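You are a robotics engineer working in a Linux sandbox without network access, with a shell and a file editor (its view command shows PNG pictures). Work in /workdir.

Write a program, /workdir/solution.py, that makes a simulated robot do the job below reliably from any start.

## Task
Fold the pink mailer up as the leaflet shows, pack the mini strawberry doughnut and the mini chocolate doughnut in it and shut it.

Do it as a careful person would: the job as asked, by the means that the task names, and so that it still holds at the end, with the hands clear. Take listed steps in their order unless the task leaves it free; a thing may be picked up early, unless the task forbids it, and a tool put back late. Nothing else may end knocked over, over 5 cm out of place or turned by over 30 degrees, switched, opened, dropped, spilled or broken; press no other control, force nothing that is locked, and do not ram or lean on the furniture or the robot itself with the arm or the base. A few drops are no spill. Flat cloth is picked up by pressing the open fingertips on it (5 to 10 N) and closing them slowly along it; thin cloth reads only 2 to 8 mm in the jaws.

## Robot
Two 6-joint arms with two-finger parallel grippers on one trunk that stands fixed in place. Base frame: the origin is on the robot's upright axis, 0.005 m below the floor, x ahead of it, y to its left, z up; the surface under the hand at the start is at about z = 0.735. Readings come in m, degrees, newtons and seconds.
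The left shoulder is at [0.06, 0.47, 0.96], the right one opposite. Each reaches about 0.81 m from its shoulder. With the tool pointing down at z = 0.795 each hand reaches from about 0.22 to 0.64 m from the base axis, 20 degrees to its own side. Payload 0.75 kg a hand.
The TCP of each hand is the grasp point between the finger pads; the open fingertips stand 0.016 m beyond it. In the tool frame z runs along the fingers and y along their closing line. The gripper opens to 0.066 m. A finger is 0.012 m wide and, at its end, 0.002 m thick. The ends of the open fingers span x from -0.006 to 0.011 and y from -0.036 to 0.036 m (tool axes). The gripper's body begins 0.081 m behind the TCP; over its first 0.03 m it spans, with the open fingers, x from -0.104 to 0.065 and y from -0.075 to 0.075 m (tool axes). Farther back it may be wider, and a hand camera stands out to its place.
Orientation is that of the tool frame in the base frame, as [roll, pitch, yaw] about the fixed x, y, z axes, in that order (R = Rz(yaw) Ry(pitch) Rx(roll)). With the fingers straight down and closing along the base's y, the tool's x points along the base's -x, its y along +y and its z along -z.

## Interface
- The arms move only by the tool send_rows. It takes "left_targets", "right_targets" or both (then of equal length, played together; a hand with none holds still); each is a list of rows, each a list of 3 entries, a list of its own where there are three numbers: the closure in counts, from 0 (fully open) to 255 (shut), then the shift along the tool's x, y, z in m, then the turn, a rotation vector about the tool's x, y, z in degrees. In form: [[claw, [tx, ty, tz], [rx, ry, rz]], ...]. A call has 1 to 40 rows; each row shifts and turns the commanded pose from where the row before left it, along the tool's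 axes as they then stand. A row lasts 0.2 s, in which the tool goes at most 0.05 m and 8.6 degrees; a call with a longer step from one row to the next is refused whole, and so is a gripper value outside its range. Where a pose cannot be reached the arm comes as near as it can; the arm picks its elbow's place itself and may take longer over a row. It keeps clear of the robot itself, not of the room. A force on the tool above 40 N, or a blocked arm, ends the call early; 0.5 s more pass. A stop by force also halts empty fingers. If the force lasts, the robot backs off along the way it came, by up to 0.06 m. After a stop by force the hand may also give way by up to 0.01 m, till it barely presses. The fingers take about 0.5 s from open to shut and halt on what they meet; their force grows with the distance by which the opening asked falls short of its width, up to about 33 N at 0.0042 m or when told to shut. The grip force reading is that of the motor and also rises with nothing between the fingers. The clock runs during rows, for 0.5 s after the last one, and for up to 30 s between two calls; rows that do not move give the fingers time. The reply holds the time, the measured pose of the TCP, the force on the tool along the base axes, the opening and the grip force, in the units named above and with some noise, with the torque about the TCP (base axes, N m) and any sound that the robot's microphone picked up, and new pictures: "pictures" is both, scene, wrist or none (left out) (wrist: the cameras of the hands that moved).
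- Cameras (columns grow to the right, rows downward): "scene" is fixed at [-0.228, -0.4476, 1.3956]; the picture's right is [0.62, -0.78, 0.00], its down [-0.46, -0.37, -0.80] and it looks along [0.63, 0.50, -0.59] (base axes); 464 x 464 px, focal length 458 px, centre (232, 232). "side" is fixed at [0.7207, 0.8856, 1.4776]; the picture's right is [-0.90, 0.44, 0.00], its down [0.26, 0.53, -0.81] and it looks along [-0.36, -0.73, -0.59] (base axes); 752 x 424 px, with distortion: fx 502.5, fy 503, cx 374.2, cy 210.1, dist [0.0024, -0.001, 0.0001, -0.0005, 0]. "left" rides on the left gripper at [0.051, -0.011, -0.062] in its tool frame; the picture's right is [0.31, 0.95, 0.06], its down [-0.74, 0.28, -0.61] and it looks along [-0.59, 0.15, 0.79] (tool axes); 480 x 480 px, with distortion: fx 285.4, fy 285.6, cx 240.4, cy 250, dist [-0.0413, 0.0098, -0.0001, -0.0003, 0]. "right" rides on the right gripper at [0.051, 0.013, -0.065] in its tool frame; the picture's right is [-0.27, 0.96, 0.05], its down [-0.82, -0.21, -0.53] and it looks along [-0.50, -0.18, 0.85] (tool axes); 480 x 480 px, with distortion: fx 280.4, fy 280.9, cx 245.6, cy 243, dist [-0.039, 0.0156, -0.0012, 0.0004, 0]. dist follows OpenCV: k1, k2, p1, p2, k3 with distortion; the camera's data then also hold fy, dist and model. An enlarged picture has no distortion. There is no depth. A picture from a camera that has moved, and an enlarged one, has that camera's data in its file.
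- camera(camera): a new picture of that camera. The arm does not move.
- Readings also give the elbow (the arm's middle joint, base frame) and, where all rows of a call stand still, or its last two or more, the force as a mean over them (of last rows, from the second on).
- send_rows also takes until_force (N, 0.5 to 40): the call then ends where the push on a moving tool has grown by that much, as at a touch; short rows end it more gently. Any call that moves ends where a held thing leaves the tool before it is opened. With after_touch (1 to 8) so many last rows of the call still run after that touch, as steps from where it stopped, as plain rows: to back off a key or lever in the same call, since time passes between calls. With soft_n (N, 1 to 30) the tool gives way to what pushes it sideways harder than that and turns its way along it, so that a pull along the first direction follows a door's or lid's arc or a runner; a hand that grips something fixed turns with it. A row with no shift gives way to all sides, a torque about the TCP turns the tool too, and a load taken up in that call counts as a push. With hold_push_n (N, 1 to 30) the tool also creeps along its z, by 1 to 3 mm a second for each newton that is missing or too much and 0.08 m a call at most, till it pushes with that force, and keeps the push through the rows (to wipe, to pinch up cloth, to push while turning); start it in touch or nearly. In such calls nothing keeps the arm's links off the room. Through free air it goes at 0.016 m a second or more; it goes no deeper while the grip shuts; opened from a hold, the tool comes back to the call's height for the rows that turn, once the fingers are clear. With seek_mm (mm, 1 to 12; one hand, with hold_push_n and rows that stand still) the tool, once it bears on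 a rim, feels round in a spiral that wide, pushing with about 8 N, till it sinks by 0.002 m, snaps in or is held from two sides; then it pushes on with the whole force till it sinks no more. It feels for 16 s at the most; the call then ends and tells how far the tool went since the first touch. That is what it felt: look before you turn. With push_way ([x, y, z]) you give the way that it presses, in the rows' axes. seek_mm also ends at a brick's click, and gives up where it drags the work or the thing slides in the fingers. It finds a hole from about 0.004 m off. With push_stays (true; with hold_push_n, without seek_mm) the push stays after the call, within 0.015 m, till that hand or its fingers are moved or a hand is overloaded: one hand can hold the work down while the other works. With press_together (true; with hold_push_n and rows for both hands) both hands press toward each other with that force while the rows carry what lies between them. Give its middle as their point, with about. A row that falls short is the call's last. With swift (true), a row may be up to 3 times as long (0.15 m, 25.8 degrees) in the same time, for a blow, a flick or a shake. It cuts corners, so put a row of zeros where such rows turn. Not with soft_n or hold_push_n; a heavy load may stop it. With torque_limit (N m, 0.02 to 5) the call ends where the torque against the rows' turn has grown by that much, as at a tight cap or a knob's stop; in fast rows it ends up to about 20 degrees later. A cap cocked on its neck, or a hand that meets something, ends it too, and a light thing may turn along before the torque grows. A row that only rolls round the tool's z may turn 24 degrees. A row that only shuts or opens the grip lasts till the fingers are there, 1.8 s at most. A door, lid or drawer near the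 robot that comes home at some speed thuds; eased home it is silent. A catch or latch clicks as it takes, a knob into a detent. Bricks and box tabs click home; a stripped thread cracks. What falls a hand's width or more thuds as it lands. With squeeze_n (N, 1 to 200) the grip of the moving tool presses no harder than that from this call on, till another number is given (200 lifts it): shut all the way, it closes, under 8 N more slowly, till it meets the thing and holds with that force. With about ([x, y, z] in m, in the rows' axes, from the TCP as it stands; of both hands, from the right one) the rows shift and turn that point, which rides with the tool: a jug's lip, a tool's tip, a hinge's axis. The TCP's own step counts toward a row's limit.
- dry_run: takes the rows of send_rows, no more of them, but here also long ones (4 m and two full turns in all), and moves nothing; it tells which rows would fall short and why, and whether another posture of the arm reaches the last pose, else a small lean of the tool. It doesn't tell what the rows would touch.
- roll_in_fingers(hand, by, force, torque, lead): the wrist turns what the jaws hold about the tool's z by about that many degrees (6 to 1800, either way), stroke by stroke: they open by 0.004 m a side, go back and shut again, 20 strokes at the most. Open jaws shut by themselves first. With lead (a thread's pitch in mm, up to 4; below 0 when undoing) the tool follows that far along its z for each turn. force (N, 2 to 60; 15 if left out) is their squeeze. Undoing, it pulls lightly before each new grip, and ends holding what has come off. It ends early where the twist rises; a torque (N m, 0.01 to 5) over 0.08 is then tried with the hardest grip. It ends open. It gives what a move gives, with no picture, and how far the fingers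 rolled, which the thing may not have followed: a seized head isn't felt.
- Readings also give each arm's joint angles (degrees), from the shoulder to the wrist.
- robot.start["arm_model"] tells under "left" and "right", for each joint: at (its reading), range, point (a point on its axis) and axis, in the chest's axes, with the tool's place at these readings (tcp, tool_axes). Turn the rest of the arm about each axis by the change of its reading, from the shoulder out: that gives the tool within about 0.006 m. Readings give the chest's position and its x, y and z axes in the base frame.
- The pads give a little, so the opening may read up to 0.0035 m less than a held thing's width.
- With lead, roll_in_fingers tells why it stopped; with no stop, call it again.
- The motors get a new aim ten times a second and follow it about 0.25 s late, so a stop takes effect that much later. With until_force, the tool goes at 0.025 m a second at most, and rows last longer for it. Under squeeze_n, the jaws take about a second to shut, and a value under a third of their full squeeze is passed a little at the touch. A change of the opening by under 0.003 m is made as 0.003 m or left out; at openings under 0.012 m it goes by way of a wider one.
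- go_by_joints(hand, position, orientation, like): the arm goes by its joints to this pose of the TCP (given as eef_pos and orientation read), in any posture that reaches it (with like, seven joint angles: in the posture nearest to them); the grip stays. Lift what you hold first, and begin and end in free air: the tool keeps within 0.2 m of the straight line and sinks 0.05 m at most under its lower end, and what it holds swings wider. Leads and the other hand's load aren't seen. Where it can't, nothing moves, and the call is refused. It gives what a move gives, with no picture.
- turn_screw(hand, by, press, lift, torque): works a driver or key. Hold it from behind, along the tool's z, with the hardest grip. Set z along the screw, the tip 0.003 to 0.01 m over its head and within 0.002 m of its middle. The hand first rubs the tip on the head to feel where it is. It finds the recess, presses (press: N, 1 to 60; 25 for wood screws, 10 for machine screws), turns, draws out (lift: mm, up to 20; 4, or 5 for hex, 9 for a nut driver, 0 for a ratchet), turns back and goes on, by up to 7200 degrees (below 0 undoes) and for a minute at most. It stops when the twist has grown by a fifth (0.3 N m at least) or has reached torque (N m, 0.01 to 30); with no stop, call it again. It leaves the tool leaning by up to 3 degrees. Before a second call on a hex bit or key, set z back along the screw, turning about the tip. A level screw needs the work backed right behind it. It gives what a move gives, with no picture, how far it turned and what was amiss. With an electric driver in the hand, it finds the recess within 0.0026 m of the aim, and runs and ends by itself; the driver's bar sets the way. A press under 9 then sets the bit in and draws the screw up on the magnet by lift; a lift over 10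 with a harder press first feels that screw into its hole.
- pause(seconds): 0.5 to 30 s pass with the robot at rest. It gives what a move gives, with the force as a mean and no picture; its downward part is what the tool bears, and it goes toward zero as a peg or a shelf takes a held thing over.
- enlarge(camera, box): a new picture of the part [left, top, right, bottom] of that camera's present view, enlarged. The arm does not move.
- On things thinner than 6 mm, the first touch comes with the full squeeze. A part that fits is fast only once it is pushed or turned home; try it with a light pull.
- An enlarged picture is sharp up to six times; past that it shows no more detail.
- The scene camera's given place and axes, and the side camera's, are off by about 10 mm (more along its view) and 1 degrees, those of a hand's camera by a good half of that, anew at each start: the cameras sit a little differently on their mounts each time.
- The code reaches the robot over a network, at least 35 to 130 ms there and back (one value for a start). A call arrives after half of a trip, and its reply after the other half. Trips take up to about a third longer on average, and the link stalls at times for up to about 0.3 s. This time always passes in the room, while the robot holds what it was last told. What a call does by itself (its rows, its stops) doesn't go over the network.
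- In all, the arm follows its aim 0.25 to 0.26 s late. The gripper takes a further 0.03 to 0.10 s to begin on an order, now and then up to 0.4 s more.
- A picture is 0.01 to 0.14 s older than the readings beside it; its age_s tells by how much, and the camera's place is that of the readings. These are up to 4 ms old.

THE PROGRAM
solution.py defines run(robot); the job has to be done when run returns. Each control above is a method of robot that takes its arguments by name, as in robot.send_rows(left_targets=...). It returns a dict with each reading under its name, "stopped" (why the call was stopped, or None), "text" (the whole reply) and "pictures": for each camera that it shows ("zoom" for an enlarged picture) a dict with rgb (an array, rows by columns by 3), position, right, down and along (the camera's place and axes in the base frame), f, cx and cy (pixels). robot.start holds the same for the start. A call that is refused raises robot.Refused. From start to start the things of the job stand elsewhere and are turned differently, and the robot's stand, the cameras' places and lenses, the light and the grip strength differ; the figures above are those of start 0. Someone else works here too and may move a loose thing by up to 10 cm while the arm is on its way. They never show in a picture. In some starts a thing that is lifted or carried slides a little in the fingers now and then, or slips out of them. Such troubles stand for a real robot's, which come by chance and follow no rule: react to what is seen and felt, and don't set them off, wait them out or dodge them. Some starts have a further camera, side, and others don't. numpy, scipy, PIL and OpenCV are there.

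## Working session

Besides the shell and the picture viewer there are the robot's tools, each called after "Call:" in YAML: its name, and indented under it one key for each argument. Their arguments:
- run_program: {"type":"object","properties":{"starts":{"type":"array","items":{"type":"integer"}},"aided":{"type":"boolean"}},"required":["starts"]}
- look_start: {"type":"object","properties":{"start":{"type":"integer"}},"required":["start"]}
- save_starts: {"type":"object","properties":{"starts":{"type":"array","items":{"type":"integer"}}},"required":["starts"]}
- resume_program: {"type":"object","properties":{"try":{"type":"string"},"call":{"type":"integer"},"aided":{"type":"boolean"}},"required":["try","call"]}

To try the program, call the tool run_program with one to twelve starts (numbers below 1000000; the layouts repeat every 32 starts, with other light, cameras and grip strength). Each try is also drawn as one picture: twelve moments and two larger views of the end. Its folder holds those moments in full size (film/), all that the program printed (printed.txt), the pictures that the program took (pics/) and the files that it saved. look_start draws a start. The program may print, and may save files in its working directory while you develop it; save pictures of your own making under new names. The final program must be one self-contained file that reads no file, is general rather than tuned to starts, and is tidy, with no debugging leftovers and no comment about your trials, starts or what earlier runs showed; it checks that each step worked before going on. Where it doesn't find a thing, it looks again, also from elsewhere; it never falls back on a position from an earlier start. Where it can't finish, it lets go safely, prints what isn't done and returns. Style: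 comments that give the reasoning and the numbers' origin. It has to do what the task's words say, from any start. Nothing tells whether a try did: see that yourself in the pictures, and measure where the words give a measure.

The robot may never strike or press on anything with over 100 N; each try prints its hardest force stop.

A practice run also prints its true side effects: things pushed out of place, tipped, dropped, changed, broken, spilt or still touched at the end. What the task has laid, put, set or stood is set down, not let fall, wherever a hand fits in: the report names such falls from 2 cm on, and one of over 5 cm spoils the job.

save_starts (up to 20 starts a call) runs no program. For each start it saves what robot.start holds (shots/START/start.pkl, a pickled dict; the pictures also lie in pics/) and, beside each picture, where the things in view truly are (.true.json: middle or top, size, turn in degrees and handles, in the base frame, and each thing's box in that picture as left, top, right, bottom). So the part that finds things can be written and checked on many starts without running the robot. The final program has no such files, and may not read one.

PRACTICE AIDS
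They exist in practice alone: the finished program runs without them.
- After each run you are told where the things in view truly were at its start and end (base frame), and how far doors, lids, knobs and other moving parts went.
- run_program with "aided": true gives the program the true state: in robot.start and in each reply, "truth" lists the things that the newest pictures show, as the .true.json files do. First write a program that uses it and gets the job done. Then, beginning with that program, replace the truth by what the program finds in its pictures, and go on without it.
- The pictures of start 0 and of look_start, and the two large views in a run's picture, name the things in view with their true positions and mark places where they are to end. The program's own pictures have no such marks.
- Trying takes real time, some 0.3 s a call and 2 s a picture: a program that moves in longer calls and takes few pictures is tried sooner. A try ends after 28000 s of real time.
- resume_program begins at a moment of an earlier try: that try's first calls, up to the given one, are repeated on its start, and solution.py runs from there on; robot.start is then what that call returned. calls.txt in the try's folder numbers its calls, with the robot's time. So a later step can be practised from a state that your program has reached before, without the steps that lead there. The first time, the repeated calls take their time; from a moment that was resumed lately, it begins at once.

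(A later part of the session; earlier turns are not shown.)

```bash
cd /workdir && ls -la . src dev keep && wc -l src/*
```

```text
.:
total 128
drwxr-xr-x  9 agent agent  4096 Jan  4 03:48 .
drwxr-xr-x 22 root  root   4096 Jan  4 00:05 ..
drwxr-xr-x  2 agent agent  4096 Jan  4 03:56 dev
drwxr-xr-x  3 agent agent  4096 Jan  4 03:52 keep
drwxr-xr-x  2 agent agent  4096 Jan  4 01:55 pics
drwxr-xr-x 58 agent agent  4096 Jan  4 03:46 runs
drwxr-xr-x 34 agent agent  4096 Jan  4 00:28 shots
-rw-r--r--  1 agent agent 83990 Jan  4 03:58 solution.py
drwxr-xr-x  2 agent agent  4096 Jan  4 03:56 src
drwxr-xr-x  3 agent agent  4096 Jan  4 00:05 start0

dev:
total 3460
drwxr-xr-x 2 agent agent    4096 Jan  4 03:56 .
drwxr-xr-x 9 agent agent    4096 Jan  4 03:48 ..
-rw-r--r-- 1 agent agent    1140 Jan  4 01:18 band.py
-rw-r--r-- 1 agent agent    3808 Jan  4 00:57 calfit.py
-rw-r--r-- 1 agent agent    2023 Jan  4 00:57 calmodel.py
-rw-r--r-- 1 agent agent    3274 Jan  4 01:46 e1.py
-rw-r--r-- 1 agent agent    1298 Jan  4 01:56 e2.py
-rw-r--r-- 1 agent agent    1993 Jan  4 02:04 e3.py
-rw-r--r-- 1 agent agent    1067 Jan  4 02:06 e4.py
-rw-r--r-- 1 agent agent    1675 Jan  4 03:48 env.py
-rw-r--r-- 1 agent agent    1002 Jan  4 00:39 geom0.py
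-rw-r--r-- 1 agent agent    2937 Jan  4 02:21 h1.py
-rw-r--r-- 1 agent agent    4717 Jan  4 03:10 h2.py
-rw-r--r-- 1 agent agent    1993 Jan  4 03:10 h3.py
-rw-r--r-- 1 agent agent    3353 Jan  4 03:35 h4.py
-rw-r--r-- 1 agent agent   11158 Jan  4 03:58 hooks.py
-rw-r--r-- 1 agent agent    1696 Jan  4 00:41 kin.py
-rwxr-xr-x 1 agent agent     270 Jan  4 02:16 last
-rw-r--r-- 1 agent agent 3275554 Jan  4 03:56 lay2.pkl
-rw-r--r-- 1 agent agent  125212 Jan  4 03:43 layouts.pkl
-rw-r--r-- 1 agent agent    1842 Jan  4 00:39 lib0.py
-rw-r--r-- 1 agent agent    1310 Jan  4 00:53 lib1.py
-rw-r--r-- 1 agent agent   10669 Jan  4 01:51 lib2.py
-rwxr-xr-x 1 agent agent     190 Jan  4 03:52 mk
-rw-r--r-- 1 agent agent    1855 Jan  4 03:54 mock.py
-rw-r--r-- 1 agent agent     546 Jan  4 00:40 mont.py
-rw-r--r-- 1 agent agent    2560 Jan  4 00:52 outline.py
-rw-r--r-- 1 agent agent     913 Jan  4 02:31 q.py
-rw-r--r-- 1 agent agent     368 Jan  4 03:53 sub.py
-rw-r--r-- 1 agent agent    1175 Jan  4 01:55 top.py
-rw-r--r-- 1 agent agent     691 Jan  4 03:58 x.py

keep:
total 44
drwxr-xr-x 3 agent agent 4096 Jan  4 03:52 .
drwxr-xr-x 9 agent agent 4096 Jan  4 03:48 ..
-rw-r--r-- 1 agent agent 1136 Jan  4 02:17 e_job_old.py
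-rw-r--r-- 1 agent agent 4717 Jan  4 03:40 h2.py
-rw-r--r-- 1 agent agent 1993 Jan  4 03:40 h3.py
-rw-r--r-- 1 agent agent 3353 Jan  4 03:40 h4.py
-rw-r--r-- 1 agent agent 8681 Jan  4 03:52 hooks_old.py
drwxr-xr-x 2 agent agent 4096 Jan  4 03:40 src

src:
total 96
drwxr-xr-x 2 agent agent  4096 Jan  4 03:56 .
drwxr-xr-x 9 agent agent  4096 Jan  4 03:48 ..
-rw-r--r-- 1 agent agent  1901 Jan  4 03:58 a_geom.py
-rw-r--r-- 1 agent agent 14106 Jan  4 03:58 b_arm.py
-rw-r--r-- 1 agent agent  3432 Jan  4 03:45 c_mailer.py
-rw-r--r-- 1 agent agent 13254 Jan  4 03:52 d_sight.py
-rw-r--r-- 1 agent agent  8200 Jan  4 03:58 e_find.py
-rw-r--r-- 1 agent agent  6414 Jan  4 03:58 f_bench.py
-rw-r--r-- 1 agent agent 18976 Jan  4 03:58 g_job.py
-rw-r--r-- 1 agent agent  5858 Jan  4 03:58 h_plan.py
   70 src/a_geom.py
  293 src/b_arm.py
   80 src/c_mailer.py
  284 src/d_sight.py
  167 src/e_find.py
  127 src/f_bench.py
  394 src/g_job.py
  126 src/h_plan.py
 1541 total
```

```bash
cd /workdir && cat src/a_geom.py src/b_arm.py src/c_mailer.py
```

```text
"""Folds the pink mailer, packs the two doughnuts and shuts the lid.

Lengths are in mm and angles in degrees (joint angles in radians) unless a name says otherwise.
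"""
import re
from collections import namedtuple
from functools import lru_cache
from itertools import product

import cv2
import numpy as np
from scipy.ndimage import gaussian_filter, gaussian_filter1d
from scipy.optimize import least_squares
from scipy.spatial.transform import Rotation

X, Y, Z = np.eye(3)
NO_FORCE = (0, 0, 0)


class Trouble(Exception):
    """A step cannot be done, or did not work."""


def vec(*values):
    return np.array(values, float)


def unit(v):
    return np.asarray(v, float) / np.linalg.norm(v)


def turn(axis, degrees):
    return spin(axis, np.radians(degrees))


def spin(axis, radians):
    x, y, z = axis
    k = np.array([[0, -z, y], [z, 0, -x], [-y, x, 0]], float)
    return np.eye(3) + np.sin(radians) * k + (1 - np.cos(radians)) * k @ k


def turn_between(r0, r1):
    """Rotation vector (degrees, in r0's axes) that leads from r0 to r1."""
    return Rotation.from_matrix(r0.T @ r1).as_rotvec(degrees=True)


class Pose:
    """A rigid motion; calling it moves points."""

    def __init__(self, p=(0, 0, 0), r=np.eye(3)):
        self.p, self.r = np.asarray(p, float), r

    def __call__(self, points):
        return np.asarray(points, float) @ self.r.T + self.p

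    def __mul__(self, other):
        return Pose(self(other.p), self.r @ other.r)

    def inverse(self):
        return Pose(-self.p @ self.r, self.r.T)


def aim(azimuth, dip, roll=0, lean=0):
    """Tool orientation that points along `azimuth`, `dip` below the level.

    At roll 0 the jaws close level and the hand camera hangs below. `lean` then tips
    the whole hand toward -x.
    """
    level = np.column_stack([-Z, Y, X])
    return turn(Y, -lean) @ turn(Z, azimuth) @ turn(Y, dip) @ level @ turn(Z, roll)


# ---------------------------------------------------------------- arms

# Link sizes, from robot.start["arm_model"].
UPPER_ARM = vec(59.55, 0, 300)
FOREARM, WRIST_TO_TCP = 300.0, 200.0
ELBOW_STRAIGHT = np.arctan2(UPPER_ARM[0], UPPER_ARM[2])
# The joints' ranges, less a margin for the offsets that commands are given.
Q_LOW = np.radians([-170, -100, 15, -170, -100, -170])
Q_HIGH = np.radians([170, 68, 175, 170, 123, 170])
FINGERTIP = vec(2.1, 0, 16)  # the middle between the finger ends, in the tool frame
OPEN = 66.0
# The joints give way like springs (N mm per radian), so a force is had by aiming beyond.
JOINT_STIFFNESS = 1e3 * vec(100, 265, 227, 25, 80, 10)

# The hand as boxes, from the fingertips: fingers, rail, camera, bracket, body.
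HAND_BOXES = (((-5, 5), (-8, 8), (-20, 0)), ((-27, 23), (-75, 75), (-127, -97)), ((42, 63), (-22, 22), (-97, -77)),
              ((-106, -62), (-25, 25), (-160, -110)), ((-37, 33), (-35, 35), (-236, -127)))
HAND_POINTS = np.vstack([np.stack(np.meshgrid(*[np.linspace(*span, 4) for span in box]), -1).reshape(-1, 3)
                         for box in HAND_BOXES])
# The hand camera's place, from the fingertips, and the middle of the part of its view that the fingers leave free.
CAMERA, SIGHT = vec(49, 0, -80), vec(-0.42, 0, 0.9)
# The plate that carries the arms overhangs the table: its front, underside and top.
PLATE_FRONT, PLATE_LOW, PLATE_TOP = 168, 785, 833

Step = namedtuple("Step", "q width force")


class Arm:
    """Kinematics of one arm, its errors, and what it was last told."""

    def __init__(self, name, reading):
        self.name = name
        self.side = 1 if name == "left" else -1
        self.shoulder = vec(60, 470 * self.side, 960.2)
        self.q_error = np.zeros(6)  # true joint angles less the read ones
        self.base_error = np.zeros(3)
        self.camera_error = np.zeros(6)
        self.palette = None  # for each colour in this hand's pictures, how likely it is the mailer's
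        self.now = Step(self.read(reading), 1e3 * reading[name + "_width"], np.zeros(3))
        self.command = self.now.q
        self.last_moved = self.now.q
        self.heading = np.zeros(6)  # the way in which each joint last moved

    def links(self, q):
        """The pose of each link at its joint, then that of the TCP."""
        waist = Pose(self.shoulder, spin(Z, q[0]))
        upper = waist * Pose(r=spin(Y, q[1]))
        elbow = upper * Pose(UPPER_ARM, spin(Y, q[2]))
        forearm = elbow * Pose(FOREARM * Z, spin(Z, q[3]))
        wrist = forearm * Pose(r=spin(Y, q[4]))
        flange = wrist * Pose(r=spin(Z, q[5]))
        return waist, upper, elbow, forearm, wrist, flange, flange * Pose(WRIST_TO_TCP * Z)

    def tcp(self, q):
        return self.links(q)[-1]

    def inverse(self, tcp, flipped=False):
        """Joint angles for a TCP pose, with the wrist bent the usual way or flipped."""
        w = tcp.p - WRIST_TO_TCP * tcp.r[:, 2] - self.shoulder
        upper = np.linalg.norm(UPPER_ARM)
        far = min(np.linalg.norm(w), upper + FOREARM - 0.01)
        slope = np.arctan2(np.hypot(w[0], w[1]), w[2])
        q0 = np.arctan2(w[1], w[0])
        q1 = slope - np.arccos((upper**2 + far**2 - FOREARM**2) / (2 * upper * far)) - ELBOW_STRAIGHT
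        q2 = slope + np.arccos((FOREARM**2 + far**2 - upper**2) / (2 * FOREARM * far)) - q1
        m = (spin(Z, q0) @ spin(Y, q1 + q2)).T @ tcp.r
        q3, q4, q5 = np.arctan2(m[1, 2], m[0, 2]), np.arccos(min(m[2, 2], 1)), np.arctan2(m[2, 1], -m[2, 0])
        if flipped:
            q3, q4, q5 = q3 - np.copysign(np.pi, q3), -q4, q5 - np.copysign(np.pi, q5)
        return vec(q0, q1, q2, q3, q4, q5)

    def read(self, reading):
        """Joint angles of a reading; the pose is given with more digits than the angles are."""
        r = Rotation.from_euler("xyz", reading[self.name + "_orientation"], degrees=True).as_matrix()
        tcp = Pose(1e3 * np.array(reading[self.name + "_eef_pos"]), r)
        return self.inverse(tcp, flipped=reading[self.name + "_joint angles"][5] < 0)

    def as_read(self, q):
        d, m = np.degrees(q), -self.side
        return [m * d[0], d[1], 0.0, d[2], m * d[3], d[4], m * d[5]]

    def true_tcp(self, q):
        return Pose(self.base_error) * self.tcp(q + self.q_error)

    def tip(self, q):
        """Where the fingertips truly are when the joints read q."""
        return self.true_tcp(q) * Pose(FINGERTIP)

    def solve(self, tip, flipped=False):
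        tcp = Pose(-self.base_error) * tip * Pose(-FINGERTIP)
        q = self.inverse(tcp, flipped) - self.q_error
        if (q < Q_LOW).any() or (q > Q_HIGH).any():
            raise Trouble(f"the {self.name} hand cannot reach {tip.p.round()} (joints {np.degrees(q).round()})")
        return q

    def joint_torques(self, links, point, force, joints=6):
        axes = (Z, Y, Y, Z, Y, Z)
        return vec(*[np.cross(point - link.p, force) @ link.r @ axis * (j < joints)
                     for j, (link, axis) in enumerate(zip(links, axes))])

    def aim_for(self, step):
        """The joint command under which the arm comes to rest at step.q, pushing with step.force."""
        q, links = step.q, self.links(step.q)
        # Each link's mass (kg) and its centre; they give the sag and the load-dependent friction.
        masses = ((1, 0.79, (20, 0, 226)), (2, 0.32, (0, 0, 106)), (3, 0.41, (0, 0, -49)),
                  (4, 0.2, (0, 0, 70)), (5, 0.6, (-25, 0, 110)))
        weight = 1e-3 * sum(self.joint_torques(links, links[k](c), -9.81 * m * Z, k + 1) for k, m, c in masses)
        sag = vec(0, 0.172, 0.15, 0.5, 0, 0) * weight
        friction = vec(0.17, 0.55 + 0.068 * abs(weight[1]), 0.45, 0.24, 0.26, 0.2)
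        change = q - self.last_moved
        moves = (np.abs(change) > 1e-3) | (change * self.heading > 0)
        self.heading = np.where(moves, np.sign(change), self.heading)
        self.last_moved = np.where(moves, q, self.last_moved)
        push = self.joint_torques(links, links[-1](FINGERTIP), step.force) / JOINT_STIFFNESS
        return q + np.radians(friction * self.heading - sag) + push

    def row(self, step):
        """The row that leads from the last command to this step."""
        before = self.tcp(self.command)
        self.command, self.now = self.aim_for(step), step
        after = self.tcp(self.command)
        closure = float(np.clip(255 * (1 - step.width / OPEN), 0, 255))
        return [closure, (1e-3 * (after.p - before.p) @ before.r).tolist(), turn_between(before.r, after.r).tolist()]


def leaflet_gap(leaflet, points):
    """How far points are from the leaflet, an A3 sheet that leans back by 27 degrees."""
    x, y, z = leaflet.inverse()(points).T
    return np.max([0.45 * z - 0.89 * x, np.abs(y) - 210, z - 265], axis=0)


class Rig:
    """Plays joint paths on the robot."""

    def __init__(self, robot):
        self.robot = robot
        self.reading = robot.start
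        self.arms = {1: Arm("left", robot.start), -1: Arm("right", robot.start)}
        self.leaflet = None

    def room(self, tip):
        """How far a hand at this pose keeps from the robot's plate and from the leaflet."""
        points = tip(HAND_POINTS)
        gap = np.maximum(points[:, 0] - PLATE_FRONT, points[:, 2] - PLATE_TOP).min()
        return min(gap, leaflet_gap(self.leaflet, points).min()) if self.leaflet else gap

    def sync(self, arm):
        """Rows are relative and their errors add up; an absolute move makes the command known again."""
        tcp = arm.tcp(arm.command)
        self.reading = self.robot.go_by_joints(
            hand=arm.name, position=(1e-3 * tcp.p).tolist(), like=arm.as_read(arm.command),
            orientation=Rotation.from_matrix(tcp.r).as_euler("xyz", degrees=True).tolist())

    def play(self, paths, **options):
        """paths: {arm: steps}. One more row at the end lets the joints arrive."""
        done, count = 0, 1 + max(len(path) for path in paths.values())
        while done < count:
            batch = range(done, min(done + 40, count))
            rows = {arm.name + "_targets": [arm.row(path[min(i, len(path) - 1)]) for i in batch]
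                    for arm, path in paths.items()}
            self.reading = self.robot.send_rows(**rows, **options)
            text, stopped = self.reading["text"], self.reading["stopped"]
            if not stopped and "out of reach" not in text:
                done = batch.stop
                continue
            for arm in paths:
                arm.command = arm.read(self.reading)
                arm.now = Step(arm.command, arm.now.width, np.zeros(3))
                self.sync(arm)
            # Card that brushes both fingers counts as held, so it may "leave the tool" harmlessly.
            row = re.search(r"stopped in row (\d+).*left the tool", text)
            if not row:
                raise Trouble(f"a move was cut short: {stopped or 'out of reach'}")
            done += int(row.group(1))

    def width(self, arm):
        return 1e3 * self.reading[arm.name + "_width"]


class To(namedtuple("To", "p r width force finger", defaults=(None, None, None, None, 0))):
    """A waypoint; what is left out stays as it is.

    p is the middle between the fingertips, or with finger = +1 or -1 the end of the pad
    on that side of the tool's y. force is what the hand is to push with.
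    """

    def middle(self, r, width):
        return vec(*self.p) - r[:, 1] * self.finger * width / 2

    def back(self, distance, width=None):
        """The same pose drawn back along the fingers, without the push."""
        return self._replace(p=vec(*self.p) - distance * self.r[:, 2], force=NO_FORCE,
                             width=self.width if width is None else width)


def sighting(target, azimuth, dip, distance, roll=0):
    """The waypoint from which the hand camera sees a point from that far."""
    r = aim(azimuth, dip, roll)
    return To(vec(*target) - r @ (CAMERA + distance * SIGHT), r, OPEN)


class Hand:
    """An arm as seen from a frame on the table.

    With mirror = -1 the frame's y is turned round, so that a move written for the left
    side of the mailer serves the right side too.
    """

    def __init__(self, rig, arm, frame, mirror):
        self.rig, self.arm, self.frame = rig, arm, frame
        self.flip = np.diag([1.0, mirror, 1.0])

    def to_base(self, p, r):
        return self.frame() * Pose(self.flip @ p, self.flip @ r @ self.flip)

    def from_base(self, pose):
        local = self.frame().inverse() * pose
        return Pose(self.flip @ local.p, self.flip @ local.r @ self.flip)

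    def pose(self):
        return self.from_base(self.arm.tip(self.arm.now.q))

    def measured(self):
        return self.from_base(self.arm.tip(self.arm.read(self.rig.reading)))

    def solve(self, p, r, flipped, margin=0):
        tip = self.to_base(p, r)
        if self.rig.room(tip) < margin:
            raise Trouble(f"the {self.arm.name} hand has no room at {tip.p.round()}")
        return self.arm.solve(tip, flipped)

    def can(self, way, flipped=False):
        """Whether the hand reaches a waypoint with some room to spare."""
        try:
            q = self.solve(way.middle(way.r, way.width or 0), way.r, flipped, margin=6)
        except Trouble:
            return False
        return bool(np.all((q > Q_LOW + 0.03) & (q < Q_HIGH - 0.03)) and abs(q[4]) > 0.2)

    def path(self, ways, pace):
        """Steps along straight lines through the waypoints, `pace` mm a row at most."""
        last, here, steps = self.arm.now, self.pose(), []
        for way in ways:
            r = here.r if way.r is None else way.r
            width = last.width if way.width is None else way.width
            p = here.p if way.p is None else way.middle(r, width)
            force = last.force if way.force is None else self.frame().r @ self.flip @ way.force
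            swing = turn_between(here.r, r)
            count = int(np.ceil(max(1, np.linalg.norm(p - here.p) / pace, np.linalg.norm(swing) / 5,
                                    np.linalg.norm(force - last.force) / 6,
                                    abs(way.finger * (width - last.width)) / 6)))
            q = last.q
            for t in np.arange(1, count + 1) / count:
                between = here.r @ Rotation.from_rotvec(t * swing, degrees=True).as_matrix()
                q, before = self.solve(here.p + t * (p - here.p), between, q[4] < 0), q
                if np.abs(q - before).max() > 1.0:
                    raise Trouble(f"the {self.arm.name} wrist would have to flip over")
                steps.append(Step(q, last.width + t * (width - last.width), last.force + t * (force - last.force)))
            last, here = steps[-1], Pose(p, r)
        return steps

    def move(self, *ways, pace=8, dwell=0.0, **options):
        steps = self.path(ways, pace)
        self.rig.play({self.arm: steps + steps[-1:] * round(dwell / 0.2)}, **options)

    def travel(self, way, flipped=False):
        """Goes through free air by the joints, which keeps clear of the wrist's singular pose."""
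        start = self.arm.now
        width = start.width if way.width is None else way.width
        goal = self.solve(way.middle(way.r, width), way.r, flipped)
        if flipped != (start.q[4] < 0):
            self.arm.row(Step(goal, start.width, np.zeros(3)))
            self.rig.sync(self.arm)
            self.move(To(width=width))
            return
        count = 1 + int(np.abs(goal - start.q).max() / np.radians(10))
        while True:
            qs = np.linspace(start.q, goal, count + 1)
            tcps = [self.arm.tcp(q) for q in qs]
            if all(np.linalg.norm(b.p - a.p) < 25 and np.linalg.norm(turn_between(a.r, b.r)) < 5.5
                   for a, b in zip(tcps, tcps[1:])):
                break
            count += 1 + count // 8
        self.rig.play({self.arm: [Step(q, width, np.zeros(3)) for q in qs[1:]]})
        self.rig.sync(self.arm)

    def shift(self, offset, **options):
        self.move(To(force=NO_FORCE), To(self.pose().p + offset), **options)

    def width(self):
        return self.rig.width(self.arm)


# ---------------------------------------------------------------- the mailer

# The mailer's frame lies on the table under the middle of its floor: u points to the lid,
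# v to the left. The sizes were measured on rectified pictures of the flat blank.
CARD = 2.7
FLOOR_U, FLOOR_V = 47.4, 93.2
EAR_V, EAR_END = 89.85, 133.7
TOP_V, INNER_V, INNER_END = 164.3, 171.15, 240.7
LID_U, FLAP_U, FLAP_END, WING_V = 118.5, 210.0, 275.8, 82.0
BLANK_MIDDLE = vec(50, 0, 0)  # its centre of area

Panel = namedtuple("Panel", "parent pivot axis outline")


def both_halves(half):
    return half + [(u, -v) for u, v in half[::-1] if v]


def make_panels():
    """Panels by name, parents first. Names of paired panels carry their side, +1 for the left."""
    panels = {
        "floor": Panel(None, (0, 0), Z, both_halves([(-FLOOR_U, FLOOR_V), (FLOOR_U, FLOOR_V)])),
        "front": Panel("floor", (-FLOOR_U, 0), Y, both_halves(
            [(-107.5, 0), (-109.1, 5.8), (-113, 9.6), (-118.4, 11.2), (-118.4, EAR_V), (-FLOOR_U, EAR_V)])),
        "back": Panel("floor", (FLOOR_U, 0), -Y, both_halves([(FLOOR_U, EAR_V), (LID_U, EAR_V)])),
        "lid": Panel("back", (LID_U, 0), -Y, both_halves([(LID_U, WING_V), (FLAP_U, WING_V)])),
        "flap": Panel("lid", (FLAP_U, 0), -Y, both_halves(
            [(FLAP_U, 78), (253.5, 77.9), (261.2, 76.4), (268.5, 72), (274, 64), (FLAP_END, 55)])),
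    }
    ear = [(50.9, EAR_V), (50.9, 129.3), (55, EAR_END), (100.7, EAR_END), (115.4, 108.8), (116.5, EAR_V)]
    wing = [(122, WING_V), (122.8, 93), (126, 103.5), (130, 111), (139.5, 124.7), (148, 134),
            (160.3, 144.5), (181.8, 144.6), (204.8, WING_V)]
    inner = [(-45, INNER_V), (-42, INNER_END), (-10.4, INNER_END), (-8.1, 243.8),
             (8.1, 243.8), (10.4, INNER_END), (42, INNER_END), (45, INNER_V)]
    for side in (1, -1):
        for name, parent, hinge, outline in (
                ("front ear", "front", EAR_V, [(-u, v) for u, v in ear]),
                ("back ear", "back", EAR_V, ear),
                ("wing", "lid", WING_V, wing),
                ("outer", "floor", FLOOR_V, [(-49.2, FLOOR_V), (-49.2, TOP_V), (49.2, TOP_V), (49.2, FLOOR_V)]),
                ("top", ("outer", side), TOP_V, [(-45, TOP_V), (-45, INNER_V), (45, INNER_V), (45, TOP_V)]),
                ("inner", ("top", side), INNER_V, inner)):
            panels[name, side] = Panel(parent, (0, side * hinge), side * X, [(u, side * v) for u, v in outline])
    return panels


PANELS = make_panels()


@lru_cache(256)
def crease(name, angle):
    """The motion of a panel against its parent; creases turn about the middle of the card."""
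    panel = PANELS[name]
    pivot, r = vec(*panel.pivot, CARD / 2), turn(panel.axis, angle)
    return Pose(pivot - r @ pivot, r)


def frame_at(place):
    return Pose(vec(*place[:3]), turn(Z, place[3]))


class Mailer:
    """Where the mailer lies and how far each crease is folded."""

    def __init__(self, place):
        self.place = vec(*place)  # x, y, z and yaw
        self.angles = dict.fromkeys(PANELS, 0.0)

    def frame(self):
        return frame_at(self.place)

    def panel_poses(self):
        """For each panel, the motion from its place in the flat blank to the base frame."""
        poses = {None: self.frame()}
        for name, panel in PANELS.items():
            poses[name] = poses[panel.parent] * crease(name, self.angles[name])
        del poses[None]
        return poses
```

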